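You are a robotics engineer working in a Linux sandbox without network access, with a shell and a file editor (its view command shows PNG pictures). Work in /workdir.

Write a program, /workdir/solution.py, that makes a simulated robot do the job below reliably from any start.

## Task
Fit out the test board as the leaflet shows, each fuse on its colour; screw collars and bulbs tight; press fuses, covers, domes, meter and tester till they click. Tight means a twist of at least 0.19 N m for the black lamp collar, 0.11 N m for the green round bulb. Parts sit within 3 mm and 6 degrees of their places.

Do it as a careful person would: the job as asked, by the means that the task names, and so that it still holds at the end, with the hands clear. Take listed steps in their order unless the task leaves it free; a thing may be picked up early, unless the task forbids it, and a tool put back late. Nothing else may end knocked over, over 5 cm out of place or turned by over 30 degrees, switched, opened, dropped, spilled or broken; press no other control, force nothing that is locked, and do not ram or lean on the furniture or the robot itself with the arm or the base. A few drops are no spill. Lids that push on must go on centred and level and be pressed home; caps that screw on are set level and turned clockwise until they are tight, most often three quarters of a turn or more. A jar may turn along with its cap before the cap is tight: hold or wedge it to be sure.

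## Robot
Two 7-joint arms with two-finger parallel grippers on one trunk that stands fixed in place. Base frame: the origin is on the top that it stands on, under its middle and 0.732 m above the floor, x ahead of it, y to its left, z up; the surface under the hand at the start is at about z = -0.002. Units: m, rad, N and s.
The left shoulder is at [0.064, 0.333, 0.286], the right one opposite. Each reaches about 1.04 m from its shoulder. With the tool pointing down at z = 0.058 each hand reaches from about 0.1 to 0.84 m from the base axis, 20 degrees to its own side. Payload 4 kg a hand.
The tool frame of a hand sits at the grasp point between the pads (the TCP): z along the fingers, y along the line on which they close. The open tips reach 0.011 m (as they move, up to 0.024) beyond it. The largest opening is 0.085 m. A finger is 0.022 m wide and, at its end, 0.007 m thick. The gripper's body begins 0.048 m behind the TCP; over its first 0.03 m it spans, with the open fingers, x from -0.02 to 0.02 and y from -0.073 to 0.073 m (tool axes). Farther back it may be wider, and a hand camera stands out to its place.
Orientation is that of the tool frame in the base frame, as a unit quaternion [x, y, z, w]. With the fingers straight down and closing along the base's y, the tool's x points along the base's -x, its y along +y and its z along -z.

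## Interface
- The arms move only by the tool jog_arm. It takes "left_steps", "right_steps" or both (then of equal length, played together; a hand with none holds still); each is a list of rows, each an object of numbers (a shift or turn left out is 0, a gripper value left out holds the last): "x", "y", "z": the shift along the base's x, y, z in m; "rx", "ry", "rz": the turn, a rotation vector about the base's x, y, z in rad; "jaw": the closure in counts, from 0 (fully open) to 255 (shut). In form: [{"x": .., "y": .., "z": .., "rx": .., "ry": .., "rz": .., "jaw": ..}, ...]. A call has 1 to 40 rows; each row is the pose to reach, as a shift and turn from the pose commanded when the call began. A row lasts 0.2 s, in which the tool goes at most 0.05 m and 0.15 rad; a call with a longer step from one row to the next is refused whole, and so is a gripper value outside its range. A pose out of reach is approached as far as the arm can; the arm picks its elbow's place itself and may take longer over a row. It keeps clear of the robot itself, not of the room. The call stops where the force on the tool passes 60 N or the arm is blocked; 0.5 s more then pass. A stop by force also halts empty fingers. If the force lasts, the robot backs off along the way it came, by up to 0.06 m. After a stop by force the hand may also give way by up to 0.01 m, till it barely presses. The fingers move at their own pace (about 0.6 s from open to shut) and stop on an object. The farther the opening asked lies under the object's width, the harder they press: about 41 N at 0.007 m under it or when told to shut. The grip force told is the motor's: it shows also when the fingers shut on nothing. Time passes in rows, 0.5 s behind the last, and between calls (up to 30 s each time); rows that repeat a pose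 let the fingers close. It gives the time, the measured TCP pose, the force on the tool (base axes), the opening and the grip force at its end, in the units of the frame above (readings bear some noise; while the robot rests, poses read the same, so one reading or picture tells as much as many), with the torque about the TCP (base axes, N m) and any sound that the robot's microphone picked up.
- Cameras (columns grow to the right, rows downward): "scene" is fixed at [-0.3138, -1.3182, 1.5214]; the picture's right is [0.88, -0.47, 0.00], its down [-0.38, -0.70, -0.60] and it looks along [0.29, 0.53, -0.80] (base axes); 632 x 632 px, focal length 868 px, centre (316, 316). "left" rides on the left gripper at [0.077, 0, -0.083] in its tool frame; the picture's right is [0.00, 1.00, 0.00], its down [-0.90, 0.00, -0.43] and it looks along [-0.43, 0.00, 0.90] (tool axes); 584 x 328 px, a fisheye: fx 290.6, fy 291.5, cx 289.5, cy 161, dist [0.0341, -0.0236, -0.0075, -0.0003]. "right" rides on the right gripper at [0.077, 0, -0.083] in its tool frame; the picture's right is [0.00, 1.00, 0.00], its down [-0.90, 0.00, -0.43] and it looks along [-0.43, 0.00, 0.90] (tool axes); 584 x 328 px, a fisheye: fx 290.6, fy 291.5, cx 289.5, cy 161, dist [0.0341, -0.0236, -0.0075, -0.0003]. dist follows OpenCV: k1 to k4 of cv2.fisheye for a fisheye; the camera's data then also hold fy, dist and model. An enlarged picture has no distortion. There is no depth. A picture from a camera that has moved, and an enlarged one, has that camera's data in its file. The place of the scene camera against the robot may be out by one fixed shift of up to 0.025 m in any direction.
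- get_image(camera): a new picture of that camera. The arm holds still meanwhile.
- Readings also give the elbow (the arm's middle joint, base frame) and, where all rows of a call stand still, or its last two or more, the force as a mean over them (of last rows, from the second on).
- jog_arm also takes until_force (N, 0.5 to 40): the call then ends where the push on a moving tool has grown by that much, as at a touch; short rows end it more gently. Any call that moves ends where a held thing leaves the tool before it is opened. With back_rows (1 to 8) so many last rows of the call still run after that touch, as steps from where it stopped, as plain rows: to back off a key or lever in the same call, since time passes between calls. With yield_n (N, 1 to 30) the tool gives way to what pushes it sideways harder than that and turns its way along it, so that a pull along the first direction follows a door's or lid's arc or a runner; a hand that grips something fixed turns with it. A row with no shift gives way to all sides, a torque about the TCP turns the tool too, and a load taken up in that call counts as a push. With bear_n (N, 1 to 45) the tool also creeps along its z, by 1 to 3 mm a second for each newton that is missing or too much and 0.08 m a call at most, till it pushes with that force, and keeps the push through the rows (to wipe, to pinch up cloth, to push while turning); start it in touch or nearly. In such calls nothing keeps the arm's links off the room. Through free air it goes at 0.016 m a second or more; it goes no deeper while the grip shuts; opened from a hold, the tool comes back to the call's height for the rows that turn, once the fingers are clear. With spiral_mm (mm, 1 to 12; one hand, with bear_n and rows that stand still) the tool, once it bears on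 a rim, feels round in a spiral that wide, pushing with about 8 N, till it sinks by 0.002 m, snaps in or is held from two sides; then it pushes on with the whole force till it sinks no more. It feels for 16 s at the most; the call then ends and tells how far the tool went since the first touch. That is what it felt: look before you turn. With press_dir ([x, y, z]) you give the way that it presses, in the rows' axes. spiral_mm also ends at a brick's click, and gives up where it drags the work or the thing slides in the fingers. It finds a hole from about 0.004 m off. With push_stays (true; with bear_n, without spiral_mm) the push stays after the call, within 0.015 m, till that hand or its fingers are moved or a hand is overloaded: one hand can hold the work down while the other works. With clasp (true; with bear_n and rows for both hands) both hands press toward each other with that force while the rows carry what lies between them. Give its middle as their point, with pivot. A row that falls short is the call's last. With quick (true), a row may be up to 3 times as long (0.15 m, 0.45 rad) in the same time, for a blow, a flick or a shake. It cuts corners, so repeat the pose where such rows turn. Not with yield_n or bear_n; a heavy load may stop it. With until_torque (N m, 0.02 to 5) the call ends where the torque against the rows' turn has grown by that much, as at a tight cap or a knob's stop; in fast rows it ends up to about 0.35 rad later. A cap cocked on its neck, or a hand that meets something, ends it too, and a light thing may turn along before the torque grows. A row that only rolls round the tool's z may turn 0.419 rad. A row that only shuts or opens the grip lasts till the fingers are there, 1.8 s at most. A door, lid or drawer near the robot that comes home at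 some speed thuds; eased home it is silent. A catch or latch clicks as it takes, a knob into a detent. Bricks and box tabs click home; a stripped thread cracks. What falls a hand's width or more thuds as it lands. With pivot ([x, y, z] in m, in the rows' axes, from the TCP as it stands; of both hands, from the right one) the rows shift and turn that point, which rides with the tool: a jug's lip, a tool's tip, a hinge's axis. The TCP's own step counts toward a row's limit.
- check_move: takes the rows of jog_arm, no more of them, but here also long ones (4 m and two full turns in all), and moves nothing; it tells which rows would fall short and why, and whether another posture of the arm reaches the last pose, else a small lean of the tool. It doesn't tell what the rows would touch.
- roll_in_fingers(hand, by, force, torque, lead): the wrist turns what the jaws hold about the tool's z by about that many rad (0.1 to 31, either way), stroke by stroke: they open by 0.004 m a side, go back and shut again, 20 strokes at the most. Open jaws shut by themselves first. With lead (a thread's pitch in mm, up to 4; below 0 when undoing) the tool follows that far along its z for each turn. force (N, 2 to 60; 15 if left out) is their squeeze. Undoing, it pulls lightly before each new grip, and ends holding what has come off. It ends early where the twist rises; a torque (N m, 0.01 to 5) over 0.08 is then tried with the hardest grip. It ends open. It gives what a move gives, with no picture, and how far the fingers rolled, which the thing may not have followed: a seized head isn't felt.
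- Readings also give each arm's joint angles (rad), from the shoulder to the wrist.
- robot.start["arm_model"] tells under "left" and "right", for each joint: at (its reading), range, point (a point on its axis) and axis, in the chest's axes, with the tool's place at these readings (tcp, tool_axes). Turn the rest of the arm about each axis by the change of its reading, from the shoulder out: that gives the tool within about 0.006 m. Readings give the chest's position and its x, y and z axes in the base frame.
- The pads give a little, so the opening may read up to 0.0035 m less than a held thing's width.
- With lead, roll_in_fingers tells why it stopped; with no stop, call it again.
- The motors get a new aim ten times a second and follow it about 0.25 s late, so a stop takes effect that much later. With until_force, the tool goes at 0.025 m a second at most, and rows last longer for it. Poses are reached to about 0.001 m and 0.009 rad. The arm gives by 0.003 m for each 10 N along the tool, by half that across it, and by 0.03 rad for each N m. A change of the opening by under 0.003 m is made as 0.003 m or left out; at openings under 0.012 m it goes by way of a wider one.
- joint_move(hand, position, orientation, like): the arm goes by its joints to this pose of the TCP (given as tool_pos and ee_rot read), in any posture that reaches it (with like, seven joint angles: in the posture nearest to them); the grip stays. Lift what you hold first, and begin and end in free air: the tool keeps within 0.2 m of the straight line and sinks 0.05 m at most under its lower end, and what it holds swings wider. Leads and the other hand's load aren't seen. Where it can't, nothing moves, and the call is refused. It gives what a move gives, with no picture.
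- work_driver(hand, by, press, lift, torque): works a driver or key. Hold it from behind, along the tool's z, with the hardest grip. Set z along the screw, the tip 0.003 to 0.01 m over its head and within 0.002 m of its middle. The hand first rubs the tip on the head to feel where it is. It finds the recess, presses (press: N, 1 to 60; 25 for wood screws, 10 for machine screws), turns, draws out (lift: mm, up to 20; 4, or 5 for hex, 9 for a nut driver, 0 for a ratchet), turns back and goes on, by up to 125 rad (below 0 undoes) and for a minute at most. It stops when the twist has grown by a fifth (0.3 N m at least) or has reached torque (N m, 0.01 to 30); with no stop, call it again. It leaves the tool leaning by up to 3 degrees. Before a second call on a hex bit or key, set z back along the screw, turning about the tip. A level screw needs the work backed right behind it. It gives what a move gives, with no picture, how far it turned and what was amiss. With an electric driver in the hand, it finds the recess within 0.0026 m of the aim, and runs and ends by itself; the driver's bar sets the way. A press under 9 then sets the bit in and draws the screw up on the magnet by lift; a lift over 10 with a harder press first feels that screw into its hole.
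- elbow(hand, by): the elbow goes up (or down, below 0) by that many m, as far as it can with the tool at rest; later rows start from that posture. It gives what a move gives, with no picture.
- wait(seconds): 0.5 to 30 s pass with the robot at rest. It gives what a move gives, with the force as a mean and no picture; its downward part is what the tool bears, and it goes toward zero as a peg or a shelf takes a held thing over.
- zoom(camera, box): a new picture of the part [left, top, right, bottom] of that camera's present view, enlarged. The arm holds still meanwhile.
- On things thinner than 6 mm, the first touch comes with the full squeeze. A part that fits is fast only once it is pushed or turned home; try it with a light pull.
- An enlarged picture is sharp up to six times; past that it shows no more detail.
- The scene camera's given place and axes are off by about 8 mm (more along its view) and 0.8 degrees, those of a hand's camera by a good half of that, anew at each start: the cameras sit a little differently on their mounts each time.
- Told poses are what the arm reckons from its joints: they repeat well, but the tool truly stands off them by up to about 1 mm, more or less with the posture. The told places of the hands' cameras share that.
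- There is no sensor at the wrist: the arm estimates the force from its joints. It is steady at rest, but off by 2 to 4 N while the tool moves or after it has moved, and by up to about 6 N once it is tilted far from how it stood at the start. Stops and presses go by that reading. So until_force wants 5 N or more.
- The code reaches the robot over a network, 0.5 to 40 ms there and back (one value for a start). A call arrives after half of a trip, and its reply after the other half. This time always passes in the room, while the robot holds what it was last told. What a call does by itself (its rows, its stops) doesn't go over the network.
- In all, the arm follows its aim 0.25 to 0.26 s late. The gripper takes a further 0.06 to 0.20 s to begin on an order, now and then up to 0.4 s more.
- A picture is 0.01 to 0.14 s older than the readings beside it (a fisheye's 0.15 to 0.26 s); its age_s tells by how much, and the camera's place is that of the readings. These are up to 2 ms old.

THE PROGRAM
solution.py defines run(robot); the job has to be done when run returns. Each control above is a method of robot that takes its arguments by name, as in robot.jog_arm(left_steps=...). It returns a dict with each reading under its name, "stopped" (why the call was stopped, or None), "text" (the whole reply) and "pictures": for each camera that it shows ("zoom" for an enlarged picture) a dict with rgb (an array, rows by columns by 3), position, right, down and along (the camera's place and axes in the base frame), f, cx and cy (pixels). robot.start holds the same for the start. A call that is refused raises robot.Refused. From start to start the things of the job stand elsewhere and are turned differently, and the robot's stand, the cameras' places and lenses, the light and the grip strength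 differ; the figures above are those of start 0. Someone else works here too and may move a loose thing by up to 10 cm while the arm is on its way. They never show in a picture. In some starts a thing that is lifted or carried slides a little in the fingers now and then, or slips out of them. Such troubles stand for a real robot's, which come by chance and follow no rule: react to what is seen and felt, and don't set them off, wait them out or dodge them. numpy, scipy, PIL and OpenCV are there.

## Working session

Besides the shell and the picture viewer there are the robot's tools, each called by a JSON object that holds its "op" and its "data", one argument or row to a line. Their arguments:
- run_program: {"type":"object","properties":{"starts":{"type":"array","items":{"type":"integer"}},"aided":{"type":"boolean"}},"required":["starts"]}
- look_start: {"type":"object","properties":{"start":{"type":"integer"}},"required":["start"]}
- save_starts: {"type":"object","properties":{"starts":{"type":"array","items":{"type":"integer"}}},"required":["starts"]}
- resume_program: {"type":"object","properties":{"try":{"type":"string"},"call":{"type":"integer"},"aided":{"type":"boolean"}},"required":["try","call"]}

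Start 0 reads:
t: 0.0
left_tool_pos: [0.3763, -0.0085, 0.3491]
left_ee_rot: [0.0, 1.0, 0.0, 0.0]
left_ft_force: [0.0, 0.0, 0.0]
left_ft_torque: [0.0, 0.0, 0.0]
left_grip_width: 0.0853
left_grip_force: 0.1
left_joint angles: [0.935, 0.361, 0.182, 1.278, -0.065, 1.508, 2.381]
left_elbow: [0.1529, 0.213, 0.6789]
right_tool_pos: [0.0616, -0.6754, 0.3577]
right_ee_rot: [0.0, 1.0, 0.0, 0.0]
right_ft_force: [0.0, 0.0, 0.0]
right_ft_torque: [0.0, 0.0, 0.0]
right_grip_width: 0.0853
right_grip_force: 0.0
right_joint angles: [-1.503, 0.077, 0.075, 1.614, -0.005, 1.45, -1.566]
right_elbow: [0.0569, -0.363, 0.7048]
chest position: [0.0, -0.0001, 0.286]
chest axes: [[1.0, 0.0, 0.0], [0.0, 1.0, 0.0], [0.0, 0.0, 1.0]]
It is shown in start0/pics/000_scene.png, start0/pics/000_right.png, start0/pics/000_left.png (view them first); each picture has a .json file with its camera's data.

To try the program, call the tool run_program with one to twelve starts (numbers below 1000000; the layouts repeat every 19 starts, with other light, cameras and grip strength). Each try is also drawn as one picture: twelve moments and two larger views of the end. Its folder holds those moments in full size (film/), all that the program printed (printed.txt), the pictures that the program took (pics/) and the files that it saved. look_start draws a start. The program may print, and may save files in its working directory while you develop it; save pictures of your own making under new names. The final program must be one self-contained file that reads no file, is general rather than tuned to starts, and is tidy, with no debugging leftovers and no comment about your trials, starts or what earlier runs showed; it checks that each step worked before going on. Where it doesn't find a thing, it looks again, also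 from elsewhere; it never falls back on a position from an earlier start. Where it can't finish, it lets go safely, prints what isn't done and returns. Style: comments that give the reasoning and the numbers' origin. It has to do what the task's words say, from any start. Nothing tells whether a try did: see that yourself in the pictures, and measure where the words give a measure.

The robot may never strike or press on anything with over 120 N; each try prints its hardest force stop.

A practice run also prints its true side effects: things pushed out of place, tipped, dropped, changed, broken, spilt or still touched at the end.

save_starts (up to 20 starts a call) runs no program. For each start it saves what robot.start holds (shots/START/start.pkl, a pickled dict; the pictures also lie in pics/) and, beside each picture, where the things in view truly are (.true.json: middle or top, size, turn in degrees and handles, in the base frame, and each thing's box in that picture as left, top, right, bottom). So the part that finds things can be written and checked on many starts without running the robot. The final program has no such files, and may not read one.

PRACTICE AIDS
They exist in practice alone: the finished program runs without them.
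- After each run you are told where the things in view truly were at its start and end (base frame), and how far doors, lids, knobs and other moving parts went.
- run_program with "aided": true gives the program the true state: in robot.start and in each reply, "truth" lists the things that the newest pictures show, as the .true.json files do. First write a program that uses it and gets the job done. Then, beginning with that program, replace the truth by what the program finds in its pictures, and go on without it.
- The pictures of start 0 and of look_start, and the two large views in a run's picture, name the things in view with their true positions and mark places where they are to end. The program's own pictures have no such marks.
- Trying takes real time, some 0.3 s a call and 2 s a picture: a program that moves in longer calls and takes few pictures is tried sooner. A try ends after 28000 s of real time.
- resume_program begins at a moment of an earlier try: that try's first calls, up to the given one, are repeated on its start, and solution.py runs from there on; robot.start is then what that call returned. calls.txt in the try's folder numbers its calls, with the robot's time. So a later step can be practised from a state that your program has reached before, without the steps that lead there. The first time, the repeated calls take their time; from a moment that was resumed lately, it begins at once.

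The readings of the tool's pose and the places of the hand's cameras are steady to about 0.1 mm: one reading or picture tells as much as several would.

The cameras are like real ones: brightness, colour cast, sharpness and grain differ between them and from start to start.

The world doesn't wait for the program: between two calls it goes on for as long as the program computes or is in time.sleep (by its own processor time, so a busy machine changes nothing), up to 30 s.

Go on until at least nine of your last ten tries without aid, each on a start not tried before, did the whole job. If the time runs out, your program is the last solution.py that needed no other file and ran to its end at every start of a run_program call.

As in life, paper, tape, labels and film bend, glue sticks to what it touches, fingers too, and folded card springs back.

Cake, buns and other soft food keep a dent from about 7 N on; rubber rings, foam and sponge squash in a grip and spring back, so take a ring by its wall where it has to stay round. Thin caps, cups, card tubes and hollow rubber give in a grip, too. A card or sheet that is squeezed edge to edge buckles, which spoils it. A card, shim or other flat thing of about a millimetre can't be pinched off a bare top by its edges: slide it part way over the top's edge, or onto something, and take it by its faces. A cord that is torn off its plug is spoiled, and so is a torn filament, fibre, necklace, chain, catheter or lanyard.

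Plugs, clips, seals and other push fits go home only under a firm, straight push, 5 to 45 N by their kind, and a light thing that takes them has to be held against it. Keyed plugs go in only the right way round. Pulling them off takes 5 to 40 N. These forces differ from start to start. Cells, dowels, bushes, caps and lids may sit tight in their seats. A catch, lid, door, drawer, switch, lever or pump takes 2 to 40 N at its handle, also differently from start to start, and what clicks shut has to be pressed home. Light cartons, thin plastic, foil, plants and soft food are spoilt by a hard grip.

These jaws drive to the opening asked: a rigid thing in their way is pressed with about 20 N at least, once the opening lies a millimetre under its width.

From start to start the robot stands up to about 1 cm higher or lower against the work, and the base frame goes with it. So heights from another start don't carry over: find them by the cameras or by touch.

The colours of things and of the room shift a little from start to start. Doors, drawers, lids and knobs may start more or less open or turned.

```bash
cd /workdir; ls -laR . | head -50; cat start0/pics/*.json; nproc; free -g; python3 -c "import cv2, numpy, scipy; print(cv2.__version__, numpy.__version__, scipy.__version__)"
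```

```text
.:
total 16
drwxr-xr-x  4 agent agent 4096 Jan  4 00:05 .
drwxr-xr-x 22 root  root  4096 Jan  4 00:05 ..
drwxr-xr-x  2 agent agent 4096 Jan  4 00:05 pics
drwxr-xr-x  3 agent agent 4096 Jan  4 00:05 start0

./pics:
total 8
drwxr-xr-x 2 agent agent 4096 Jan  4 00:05 .
drwxr-xr-x 4 agent agent 4096 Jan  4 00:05 ..

./start0:
total 12
drwxr-xr-x 3 agent agent 4096 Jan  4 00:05 .
drwxr-xr-x 4 agent agent 4096 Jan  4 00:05 ..
drwxr-xr-x 2 agent agent 4096 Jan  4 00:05 pics

./start0/pics:
total 1272
drwxr-xr-x 2 agent agent   4096 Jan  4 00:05 .
drwxr-xr-x 3 agent agent   4096 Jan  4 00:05 ..
-rw-r--r-- 1 agent agent    270 Jan  1  1970 000_left.json
-rw-r--r-- 1 agent agent 284186 Jan  1  1970 000_left.png
-rw-r--r-- 1 agent agent    275 Jan  1  1970 000_right.json
-rw-r--r-- 1 agent agent 313114 Jan  1  1970 000_right.png
-rw-r--r-- 1 agent agent    199 Jan  1  1970 000_scene.json
-rw-r--r-- 1 agent agent 678136 Jan  1  1970 000_scene.png
{"position": [0.2979, -0.0096, 0.4322], "right": [-0.0002, 1.0, -0.0], "down": [0.9023, 0.0002, 0.431], "along": [0.431, 0.0001, -0.9023], "f": 290.6, "cx": 289.5, "cy": 161.0, "fy": 291.5, "dist": [0.0341, -0.0236, -0.0075, -0.0003], "model": "fisheye", "age_s": 0.225}{"position": [-0.0154, -0.6759, 0.4409], "right": [0.0003, 1.0, 0.0007], "down": [0.9024, -0.0006, 0.4308], "along": [0.4308, 0.0005, -0.9024], "f": 290.6, "cx": 289.5, "cy": 161.0, "fy": 291.5, "dist": [0.0341, -0.0236, -0.0075, -0.0003], "model": "fisheye", "age_s": 0.237}{"position": [-0.3138, -1.3182, 1.5214], "right": [0.8804, -0.4743, 0.0], "down": [-0.378, -0.7016, -0.6041], "along": [0.2865, 0.5318, -0.7969], "f": 868.2, "cx": 316.0, "cy": 316.0, "age_s": 0.083}2
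               total        used        free      shared  buff/cache   available
Mem:               3           0           3           0           0           3
Swap:              0           0           0
4.12.0 2.3.5 1.16.1
```

View /workdir/start0/pics/000_scene.png

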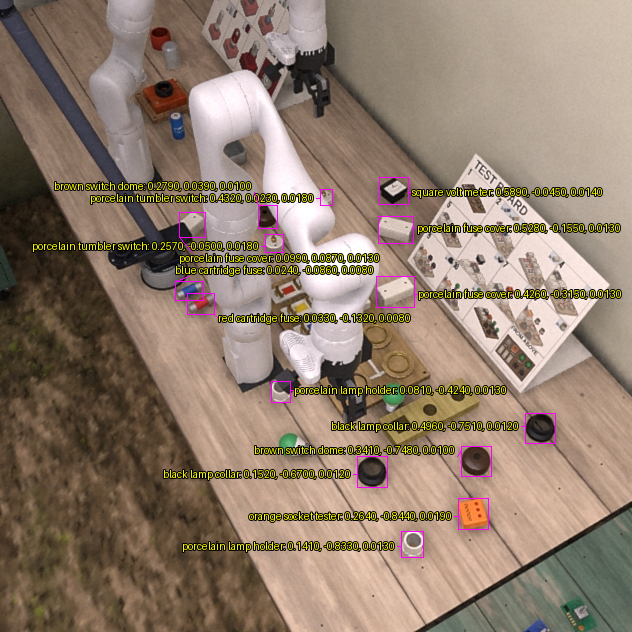

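View /workdir/start0/pics/000_left.png

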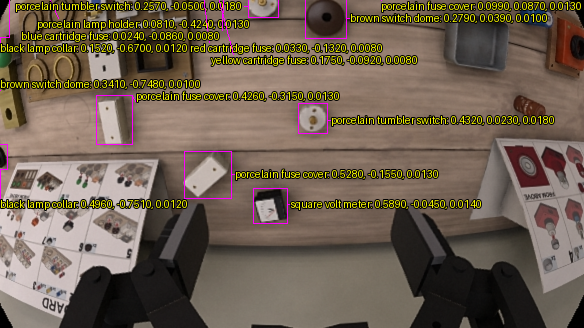

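View /workdir/start0/pics/000_right.png

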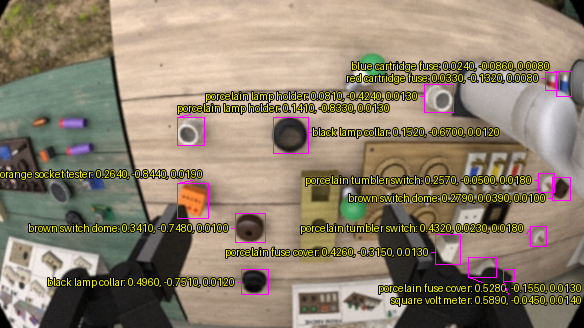

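{"op": "save_starts", "data": {
  "starts": [0,1,2,3,4,5,6,7,8,9,10,11,12,13,14,15,16,17,18]
}}

```text
shots/0: start.pkl, pics/000_scene.true.json, pics/000_right.true.json, pics/000_left.true.json
shots/1: start.pkl, pics/000_scene.true.json, pics/000_right.true.json, pics/000_left.true.json
shots/2: start.pkl, pics/000_scene.true.json, pics/000_right.true.json, pics/000_left.true.json
shots/3: start.pkl, pics/000_scene.true.json, pics/000_right.true.json, pics/000_left.true.json
shots/4: start.pkl, pics/000_scene.true.json, pics/000_right.true.json, pics/000_left.true.json
shots/5: start.pkl, pics/000_scene.true.json, pics/000_right.true.json, pics/000_left.true.json
shots/6: start.pkl, pics/000_scene.true.json, pics/000_right.true.json, pics/000_left.true.json
shots/7: start.pkl, pics/000_scene.true.json, pics/000_right.true.json, pics/000_left.true.json
shots/8: start.pkl, pics/000_scene.true.json, pics/000_right.true.json, pics/000_left.true.json
shots/9: start.pkl, pics/000_scene.true.json, pics/000_right.true.json, pics/000_left.true.json
shots/10: start.pkl, pics/000_scene.true.json, pics/000_right.true.json, pics/000_left.true.json
shots/11: start.pkl, pics/000_scene.true.json, pics/000_right.true.json, pics/000_left.true.json
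shots/12: start.pkl, pics/000_scene.true.json, pics/000_right.true.json, pics/000_left.true.json
shots/13: start.pkl, pics/000_scene.true.json, pics/000_right.true.json, pics/000_left.true.json
shots/14: start.pkl, pics/000_scene.true.json, pics/000_right.true.json, pics/000_left.true.json
shots/15: start.pkl, pics/000_scene.true.json, pics/000_right.true.json, pics/000_left.true.json
shots/16: start.pkl, pics/000_scene.true.json, pics/000_right.true.json, pics/000_left.true.json
shots/17: start.pkl, pics/000_scene.true.json, pics/000_right.true.json, pics/000_left.true.json
shots/18: start.pkl, pics/000_scene.true.json, pics/000_right.true.json, pics/000_left.true.json
```

```bash
cd /workdir; ls -R shots/0; for c in scene right left; do echo $c; python3 -c "
import json
d=json.load(open('shots/0/pics/000_$c.true.json'))
print(type(d))
for t in (d if isinstance(d,list) else d.items()): print(t)
"; done; python3 -c "
import pickle
d=pickle.load(open('shots/0/start.pkl','rb'))
for k,v in d.items():
    if k=='pictures':
        for c,p in v.items(): print(c,{a:(b if a!='rgb' else b.shape) for a,b in p.items()})
    else: print(k,v)
"
```

```text
shots/0:
pics
start.pkl

shots/0/pics:
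000_left.json
000_left.png
000_left.true.json
000_right.json
000_right.png
000_right.true.json
000_scene.json
000_scene.png
000_scene.true.json
scene
<class 'dict'>
('time_s', 0.0)
('things', [{'name': 'porcelain tumbler switch', 'centre': [0.432, 0.023, 0.018], 'size': [0.042, 0.042, 0.04], 'yaw': -7.0, 'tilt': 0, 'foot_top_z': [-0.002, 0.038], 'box': [320, 189, 332, 205]}, {'name': 'porcelain lamp holder', 'centre': [0.081, -0.424, 0.013], 'size': [0.04, 0.04, 0.03], 'yaw': -74.0, 'tilt': 0, 'foot_top_z': [-0.002, 0.028], 'box': [271, 381, 290, 402]}, {'name': 'porcelain tumbler switch', 'centre': [0.257, -0.05, 0.018], 'size': [0.042, 0.042, 0.04], 'yaw': 76.0, 'tilt': 0, 'foot_top_z': [-0.002, 0.038], 'box': [265, 234, 283, 252]}, {'name': 'porcelain lamp holder', 'centre': [0.141, -0.833, 0.013], 'size': [0.04, 0.04, 0.03], 'yaw': 19.0, 'tilt': 0, 'foot_top_z': [-0.002, 0.028], 'box': [401, 531, 423, 557]}, {'name': 'red cartridge fuse', 'centre': [0.033, -0.132, 0.008], 'size': [0.021, 0.058, 0.021], 'yaw': 97.0, 'tilt': 0, 'foot_top_z': [-0.002, 0.019], 'box': [187, 293, 214, 314]}, {'name': 'yellow cartridge fuse', 'centre': [0.175, -0.092, 0.008], 'size': [0.021, 0.058, 0.021], 'yaw': 133.0, 'tilt': 0, 'foot_top_z': [-0.002, 0.019]}, {'name': 'blue cartridge fuse', 'centre': [0.024, -0.086, 0.008], 'size': [0.021, 0.058, 0.021], 'yaw': 94.0, 'tilt': 0, 'foot_top_z': [-0.002, 0.019], 'box': [175, 281, 203, 300]}, {'name': 'porcelain fuse cover', 'centre': [0.426, -0.315, 0.013], 'size': [0.036, 0.076, 0.031], 'yaw': -91.0, 'tilt': 0, 'foot_top_z': [-0.002, 0.029], 'box': [376, 276, 414, 307]}, {'name': 'porcelain fuse cover', 'centre': [0.528, -0.155, 0.013], 'size': [0.036, 0.076, 0.031], 'yaw': 41.0, 'tilt': 0, 'foot_top_z': [-0.002, 0.029], 'box': [378, 216, 413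, 243]}, {'name': 'porcelain fuse cover', 'centre': [0.099, 0.087, 0.013], 'size': [0.036, 0.076, 0.031], 'yaw': 114.0, 'tilt': 0, 'foot_top_z': [-0.002, 0.029], 'box': [179, 212, 205, 237]}, {'name': 'brown switch dome', 'centre': [0.279, 0.039, 0.01], 'size': [0.057, 0.057, 0.025], 'yaw': 41.0, 'tilt': 0, 'foot_top_z': [-0.002, 0.023], 'box': [258, 205, 277, 228]}, {'name': 'brown switch dome', 'centre': [0.341, -0.748, 0.01], 'size': [0.057, 0.057, 0.025], 'yaw': 118.0, 'tilt': 0, 'foot_top_z': [-0.002, 0.023], 'box': [461, 446, 491, 476]}, {'name': 'square volt meter', 'centre': [0.589, -0.045, 0.014], 'size': [0.05, 0.05, 0.032], 'yaw': -169.0, 'tilt': 0, 'foot_top_z': [-0.002, 0.03], 'box': [379, 177, 408, 204]}, {'name': 'orange socket tester', 'centre': [0.264, -0.844, 0.019], 'size': [0.046, 0.046, 0.046], 'yaw': -110.0, 'tilt': 9, 'foot_top_z': [-0.007, 0.045], 'box': [458, 498, 488, 529]}, {'name': 'black lamp collar', 'centre': [0.152, -0.67, 0.012], 'size': [0.057, 0.057, 0.029], 'yaw': 49.0, 'tilt': 0, 'foot_top_z': [-0.002, 0.027], 'box': [357, 456, 387, 487]}, {'name': 'black lamp collar', 'centre': [0.496, -0.751, 0.012], 'size': [0.057, 0.057, 0.029], 'yaw': -15.0, 'tilt': 0, 'foot_top_z': [-0.002, 0.027], 'box': [525, 413, 555, 443]}])
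right
<class 'dict'>
('time_s', 0.0)
('things', [{'name': 'porcelain tumbler switch', 'centre': [0.432, 0.023, 0.018], 'size': [0.042, 0.042, 0.04], 'yaw': -7.0, 'tilt': 0, 'foot_top_z': [-0.002, 0.038], 'box': [530, 226, 546, 246]}, {'name': 'porcelain lamp holder', 'centre': [0.081, -0.424, 0.013], 'size': [0.04, 0.04, 0.03], 'yaw': -74.0, 'tilt': 0, 'foot_top_z': [-0.002, 0.028], 'box': [424, 84, 453, 112]}, {'name': 'porcelain tumbler switch', 'centre': [0.257, -0.05, 0.018], 'size': [0.042, 0.042, 0.04], 'yaw': 76.0, 'tilt': 0, 'foot_top_z': [-0.002, 0.038], 'box': [538, 173, 554, 192]}, {'name': 'porcelain lamp holder', 'centre': [0.141, -0.833, 0.013], 'size': [0.04, 0.04, 0.03], 'yaw': 19.0, 'tilt': 0, 'foot_top_z': [-0.002, 0.028], 'box': [177, 117, 204, 145]}, {'name': 'red cartridge fuse', 'centre': [0.033, -0.132, 0.008], 'size': [0.021, 0.058, 0.021], 'yaw': 97.0, 'tilt': 0, 'foot_top_z': [-0.002, 0.019], 'box': [545, 72, 559, 90]}, {'name': 'yellow cartridge fuse', 'centre': [0.175, -0.092, 0.008], 'size': [0.021, 0.058, 0.021], 'yaw': 133.0, 'tilt': 0, 'foot_top_z': [-0.002, 0.019]}, {'name': 'blue cartridge fuse', 'centre': [0.024, -0.086, 0.008], 'size': [0.021, 0.058, 0.021], 'yaw': 94.0, 'tilt': 0, 'foot_top_z': [-0.002, 0.019], 'box': [556, 71, 571, 96]}, {'name': 'porcelain fuse cover', 'centre': [0.426, -0.315, 0.013], 'size': [0.036, 0.076, 0.031], 'yaw': -91.0, 'tilt': 0, 'foot_top_z': [-0.002, 0.029], 'box': [435, 234, 460, 264]}, {'name': 'porcelain fuse cover', 'centre': [0.528, -0.155, 0.013], 'size': [0.036, 0.076, 0.031], 'yaw': 41.0, 'tilt': 0, 'foot_top_z': [-0.002, 0.029], 'box': [468, 257, 496, 277]}, {'name': 'porcelain fuse cover', 'centre': [0.099, 0.087, 0.013], 'size': [0.036, 0.076, 0.031], 'yaw': 114.0, 'tilt': 0, 'foot_top_z': [-0.002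, 0.029]}, {'name': 'brown switch dome', 'centre': [0.279, 0.039, 0.01], 'size': [0.057, 0.057, 0.025], 'yaw': 41.0, 'tilt': 0, 'foot_top_z': [-0.002, 0.023], 'box': [552, 177, 570, 200]}, {'name': 'brown switch dome', 'centre': [0.341, -0.748, 0.01], 'size': [0.057, 0.057, 0.025], 'yaw': 118.0, 'tilt': 0, 'foot_top_z': [-0.002, 0.023], 'box': [235, 213, 265, 242]}, {'name': 'square volt meter', 'centre': [0.589, -0.045, 0.014], 'size': [0.05, 0.05, 0.032], 'yaw': -169.0, 'tilt': 0, 'foot_top_z': [-0.002, 0.03], 'box': [503, 269, 514, 281]}, {'name': 'orange socket tester', 'centre': [0.264, -0.844, 0.019], 'size': [0.046, 0.046, 0.046], 'yaw': -110.0, 'tilt': 9, 'foot_top_z': [-0.007, 0.045], 'box': [177, 183, 208, 218]}, {'name': 'black lamp collar', 'centre': [0.152, -0.67, 0.012], 'size': [0.057, 0.057, 0.029], 'yaw': 49.0, 'tilt': 0, 'foot_top_z': [-0.002, 0.027], 'box': [273, 117, 308, 153]}, {'name': 'black lamp collar', 'centre': [0.496, -0.751, 0.012], 'size': [0.057, 0.057, 0.029], 'yaw': -15.0, 'tilt': 0, 'foot_top_z': [-0.002, 0.027], 'box': [241, 269, 268, 294]}])
left
<class 'dict'>
('time_s', 0.0)
('things', [{'name': 'porcelain tumbler switch', 'centre': [0.432, 0.023, 0.018], 'size': [0.042, 0.042, 0.04], 'yaw': -7.0, 'tilt': 0, 'foot_top_z': [-0.002, 0.038], 'box': [298, 103, 327, 133]}, {'name': 'porcelain lamp holder', 'centre': [0.081, -0.424, 0.013], 'size': [0.04, 0.04, 0.03], 'yaw': -74.0, 'tilt': 0, 'foot_top_z': [-0.002, 0.028], 'box': [37, -76, 80, -32]}, {'name': 'porcelain tumbler switch', 'centre': [0.257, -0.05, 0.018], 'size': [0.042, 0.042, 0.04], 'yaw': 76.0, 'tilt': 0, 'foot_top_z': [-0.002, 0.038], 'box': [248, -13, 278, 17]}, {'name': 'porcelain lamp holder', 'centre': [0.141, -0.833, 0.013], 'size': [0.04, 0.04, 0.03], 'yaw': 19.0, 'tilt':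 0, 'foot_top_z': [-0.002, 0.028]}, {'name': 'red cartridge fuse', 'centre': [0.033, -0.132, 0.008], 'size': [0.021, 0.058, 0.021], 'yaw': 97.0, 'tilt': 0, 'foot_top_z': [-0.002, 0.019], 'box': [190, -142, 228, -105]}, {'name': 'yellow cartridge fuse', 'centre': [0.175, -0.092, 0.008], 'size': [0.021, 0.058, 0.021], 'yaw': 133.0, 'tilt': 0, 'foot_top_z': [-0.002, 0.019], 'box': [211, -70, 256, -30]}, {'name': 'blue cartridge fuse', 'centre': [0.024, -0.086, 0.008], 'size': [0.021, 0.058, 0.021], 'yaw': 94.0, 'tilt': 0, 'foot_top_z': [-0.002, 0.019], 'box': [226, -148, 255, -114]}, {'name': 'porcelain fuse cover', 'centre': [0.426, -0.315, 0.013], 'size': [0.036, 0.076, 0.031], 'yaw': -91.0, 'tilt': 0, 'foot_top_z': [-0.002, 0.029], 'box': [96, 95, 132, 144]}, {'name': 'porcelain fuse cover', 'centre': [0.528, -0.155, 0.013], 'size': [0.036, 0.076, 0.031], 'yaw': 41.0, 'tilt': 0, 'foot_top_z': [-0.002, 0.029], 'box': [184, 151, 231, 198]}, {'name': 'porcelain fuse cover', 'centre': [0.099, 0.087, 0.013], 'size': [0.036, 0.076, 0.031], 'yaw': 114.0, 'tilt': 0, 'foot_top_z': [-0.002, 0.029], 'box': [334, -122, 388, -63]}, {'name': 'brown switch dome', 'centre': [0.279, 0.039, 0.01], 'size': [0.057, 0.057, 0.025], 'yaw': 41.0, 'tilt': 0, 'foot_top_z': [-0.002, 0.023], 'box': [305, -2, 346, 38]}, {'name': 'brown switch dome', 'centre': [0.341, -0.748, 0.01], 'size': [0.057, 0.057, 0.025], 'yaw': 118.0, 'tilt': 0, 'foot_top_z': [-0.002, 0.023], 'box': [-24, 83, -5, 114]}, {'name': 'square volt meter', 'centre': [0.589, -0.045, 0.014], 'size': [0.05, 0.05, 0.032], 'yaw': -169.0, 'tilt': 0, 'foot_top_z': [-0.002, 0.03], 'box': [253, 188, 287, 223]}, {'name': 'orange socket tester', 'centre': [0.264, -0.844, 0.019], 'size': [0.046, 0.046, 0.046], 'yaw': -110.0, 'tilt': 9, 'foot_top_z':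 [-0.007, 0.045]}, {'name': 'black lamp collar', 'centre': [0.152, -0.67, 0.012], 'size': [0.057, 0.057, 0.029], 'yaw': 49.0, 'tilt': 0, 'foot_top_z': [-0.002, 0.027], 'box': [-19, -7, 9, 37]}, {'name': 'black lamp collar', 'centre': [0.496, -0.751, 0.012], 'size': [0.057, 0.057, 0.029], 'yaw': -15.0, 'tilt': 0, 'foot_top_z': [-0.002, 0.027], 'box': [-11, 144, 7, 169]}])
stopped None
text t: 0.0
left_tool_pos: [0.3763, -0.0085, 0.3491]
left_ee_rot: [0.0, 1.0, 0.0, 0.0]
left_ft_force: [0.0, 0.0, 0.0]
left_ft_torque: [0.0, 0.0, 0.0]
left_grip_width: 0.0853
left_grip_force: 0.1
left_joint angles: [0.935, 0.361, 0.182, 1.278, -0.065, 1.508, 2.381]
left_elbow: [0.1529, 0.213, 0.6789]
right_tool_pos: [0.0616, -0.6754, 0.3577]
right_ee_rot: [0.0, 1.0, 0.0, 0.0]
right_ft_force: [0.0, 0.0, 0.0]
right_ft_torque: [0.0, 0.0, 0.0]
right_grip_width: 0.0853
right_grip_force: 0.0
right_joint angles: [-1.503, 0.077, 0.075, 1.614, -0.005, 1.45, -1.566]
right_elbow: [0.0569, -0.363, 0.7048]
chest position: [0.0, -0.0001, 0.286]
chest axes: [[1.0, 0.0, 0.0], [0.0, 1.0, 0.0], [0.0, 0.0, 1.0]]
t 0.0
left_tool_pos [0.3763, -0.0085, 0.3491]
left_ee_rot [0.0, 1.0, 0.0, 0.0]
left_ft_force [0.0, 0.0, 0.0]
left_ft_torque [0.0, 0.0, 0.0]
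left_grip_width 0.0853
left_grip_force 0.1
left_joint angles [0.935, 0.361, 0.182, 1.278, -0.065, 1.508, 2.381]
left_elbow [0.1529, 0.213, 0.6789]
right_tool_pos [0.0616, -0.6754, 0.3577]
right_ee_rot [0.0, 1.0, 0.0, 0.0]
right_ft_force [0.0, 0.0, 0.0]
right_ft_torque [0.0, 0.0, 0.0]
right_grip_width 0.0853
right_grip_force 0.0
right_joint angles [-1.503, 0.077, 0.075, 1.614, -0.005, 1.45, -1.566]
right_elbow [0.0569, -0.363, 0.7048]
chest position [0.0, -0.0001, 0.286]
chest axes [[1.0, 0.0, 0.0], [0.0, 1.0, 0.0], [0.0, 0.0, 1.0]]
scene {'position': array([-0.3138, -1.3182,  1.5214]), 'right': array([ 0.8804, -0.4743,  0.    ]), 'down': array([-0.378 , -0.7016, -0.6041]), 'along': array([ 0.2865,  0.5318, -0.7969]), 'f': 868.2, 'cx': 316.0, 'cy': 316.0, 'age_s': 0.083, 'rgb': (632, 632, 3)}
right {'position': array([-0.0154, -0.6759,  0.4409]), 'right': array([3.e-04, 1.e+00, 7.e-04]), 'down': array([ 9.024e-01, -6.000e-04,  4.308e-01]), 'along': array([ 4.308e-01,  5.000e-04, -9.024e-01]), 'f': 290.6, 'cx': 289.5, 'cy': 161.0, 'fy': 291.5, 'dist': array([ 0.0341, -0.0236, -0.0075, -0.0003]), 'model': 'fisheye', 'age_s': 0.237, 'rgb': (328, 584, 3)}
left {'position': array([ 0.2979, -0.0096,  0.4322]), 'right': array([-2.e-04,  1.e+00, -0.e+00]), 'down': array([9.023e-01, 2.000e-04, 4.310e-01]), 'along': array([ 4.310e-01,  1.000e-04, -9.023e-01]), 'f': 290.6, 'cx': 289.5, 'cy': 161.0, 'fy': 291.5, 'dist': array([ 0.0341, -0.0236, -0.0075, -0.0003]), 'model': 'fisheye', 'age_s': 0.225, 'rgb': (328, 584, 3)}
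arm_model {'left': {'at': [0.93515, 0.36181, 0.18239, 1.27758, -0.06423, 1.50762, 2.3808], 'range': [[-3.05433, 3.05433], [-2.19911, 2.19911], [-3.05433, 3.05433], [0.03491, 2.53073], [-3.05433, 3.05433], [-2.04204, 2.04204], [-3.05433, 3.05433]], 'point': [[0.06, 0.33, -0.1283], [0.0643, 0.3332, 0.0], [0.1137, 0.2771, 0.1968], [0.1535, 0.2126, 0.3932], [0.2998, 0.0646, 0.3796], [0.3763, -0.0084, 0.373], [0.3762, -0.0085, 0.2055]], 'axis': [[0.0, 0.0, -1.0], [0.8047, 0.5937, 0.0], [0.2101, -0.2848, 0.9353], [0.6907, 0.7203, 0.0642], [0.7232, -0.6878, -0.0629], [0.6892, 0.7246, 0.0001], [0.0002, -0.0001, -1.0]], 'slides': [False, False, False, False, False, False, False], 'tcp': [0.3762, -0.0085, 0.0635], 'tool_axes': [[-1.0, -0.0004, -0.0002], [-0.0004, 1.0, -0.0001], [0.0002, -0.0001, -1.0]]}, 'right': {'at': [-1.50186, 0.07767, 0.07435, 1.61443, -0.00541, 1.45037, -1.56486], 'range': [[-3.05433, 3.05433], [-2.19911, 2.19911], [-3.05433, 3.05433], [0.03491, 2.53073], [-3.05433, 3.05433], [-2.04204, 2.04204], [-3.05433, 3.05433]], 'point': [[0.06, -0.33, -0.1283], [0.0546, -0.3304, 0.0], [0.0494, -0.3471, 0.2098], [0.0569, -0.3634, 0.4195], [0.062, -0.5703, 0.3943], [0.0616, -0.6755, 0.3815], [0.0617, -0.6754, 0.214]], 'axis': [[0.0, 0.0, 1.0], [0.9976, 0.0688, 0.0], [-0.0053, 0.0774, -0.997], [1.0, -0.0052, -0.0058], [0.0059, 0.9927, 0.1208], [1.0, -0.0059, -0.0003], [0.0003, -0.0007, 1.0]], 'slides': [False, False, False, False, False, False, False], 'tcp': [0.0617, -0.6753, 0.072], 'tool_axes': [[-1.0, 0.0, 0.0003], [0.0, 1.0, 0.0007], [-0.0003, 0.0007, -1.0]]}}
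```

```bash
cd /workdir; mkdir -p view; python3 -c "
from PIL import Image
for g,ids in enumerate([range(0,6),range(6,12),range(12,19)]):
    W=Image.new('RGB',(632*3,632*(2 if len(ids)<=6 else 3)))
    for i,s in enumerate(ids):
        W.paste(Image.open(f'shots/{s}/pics/000_scene.png'),(632*(i%3),632*(i//3)))
    W.save(f'view/sc{g}.png')
"
```

```text
(no output)
```

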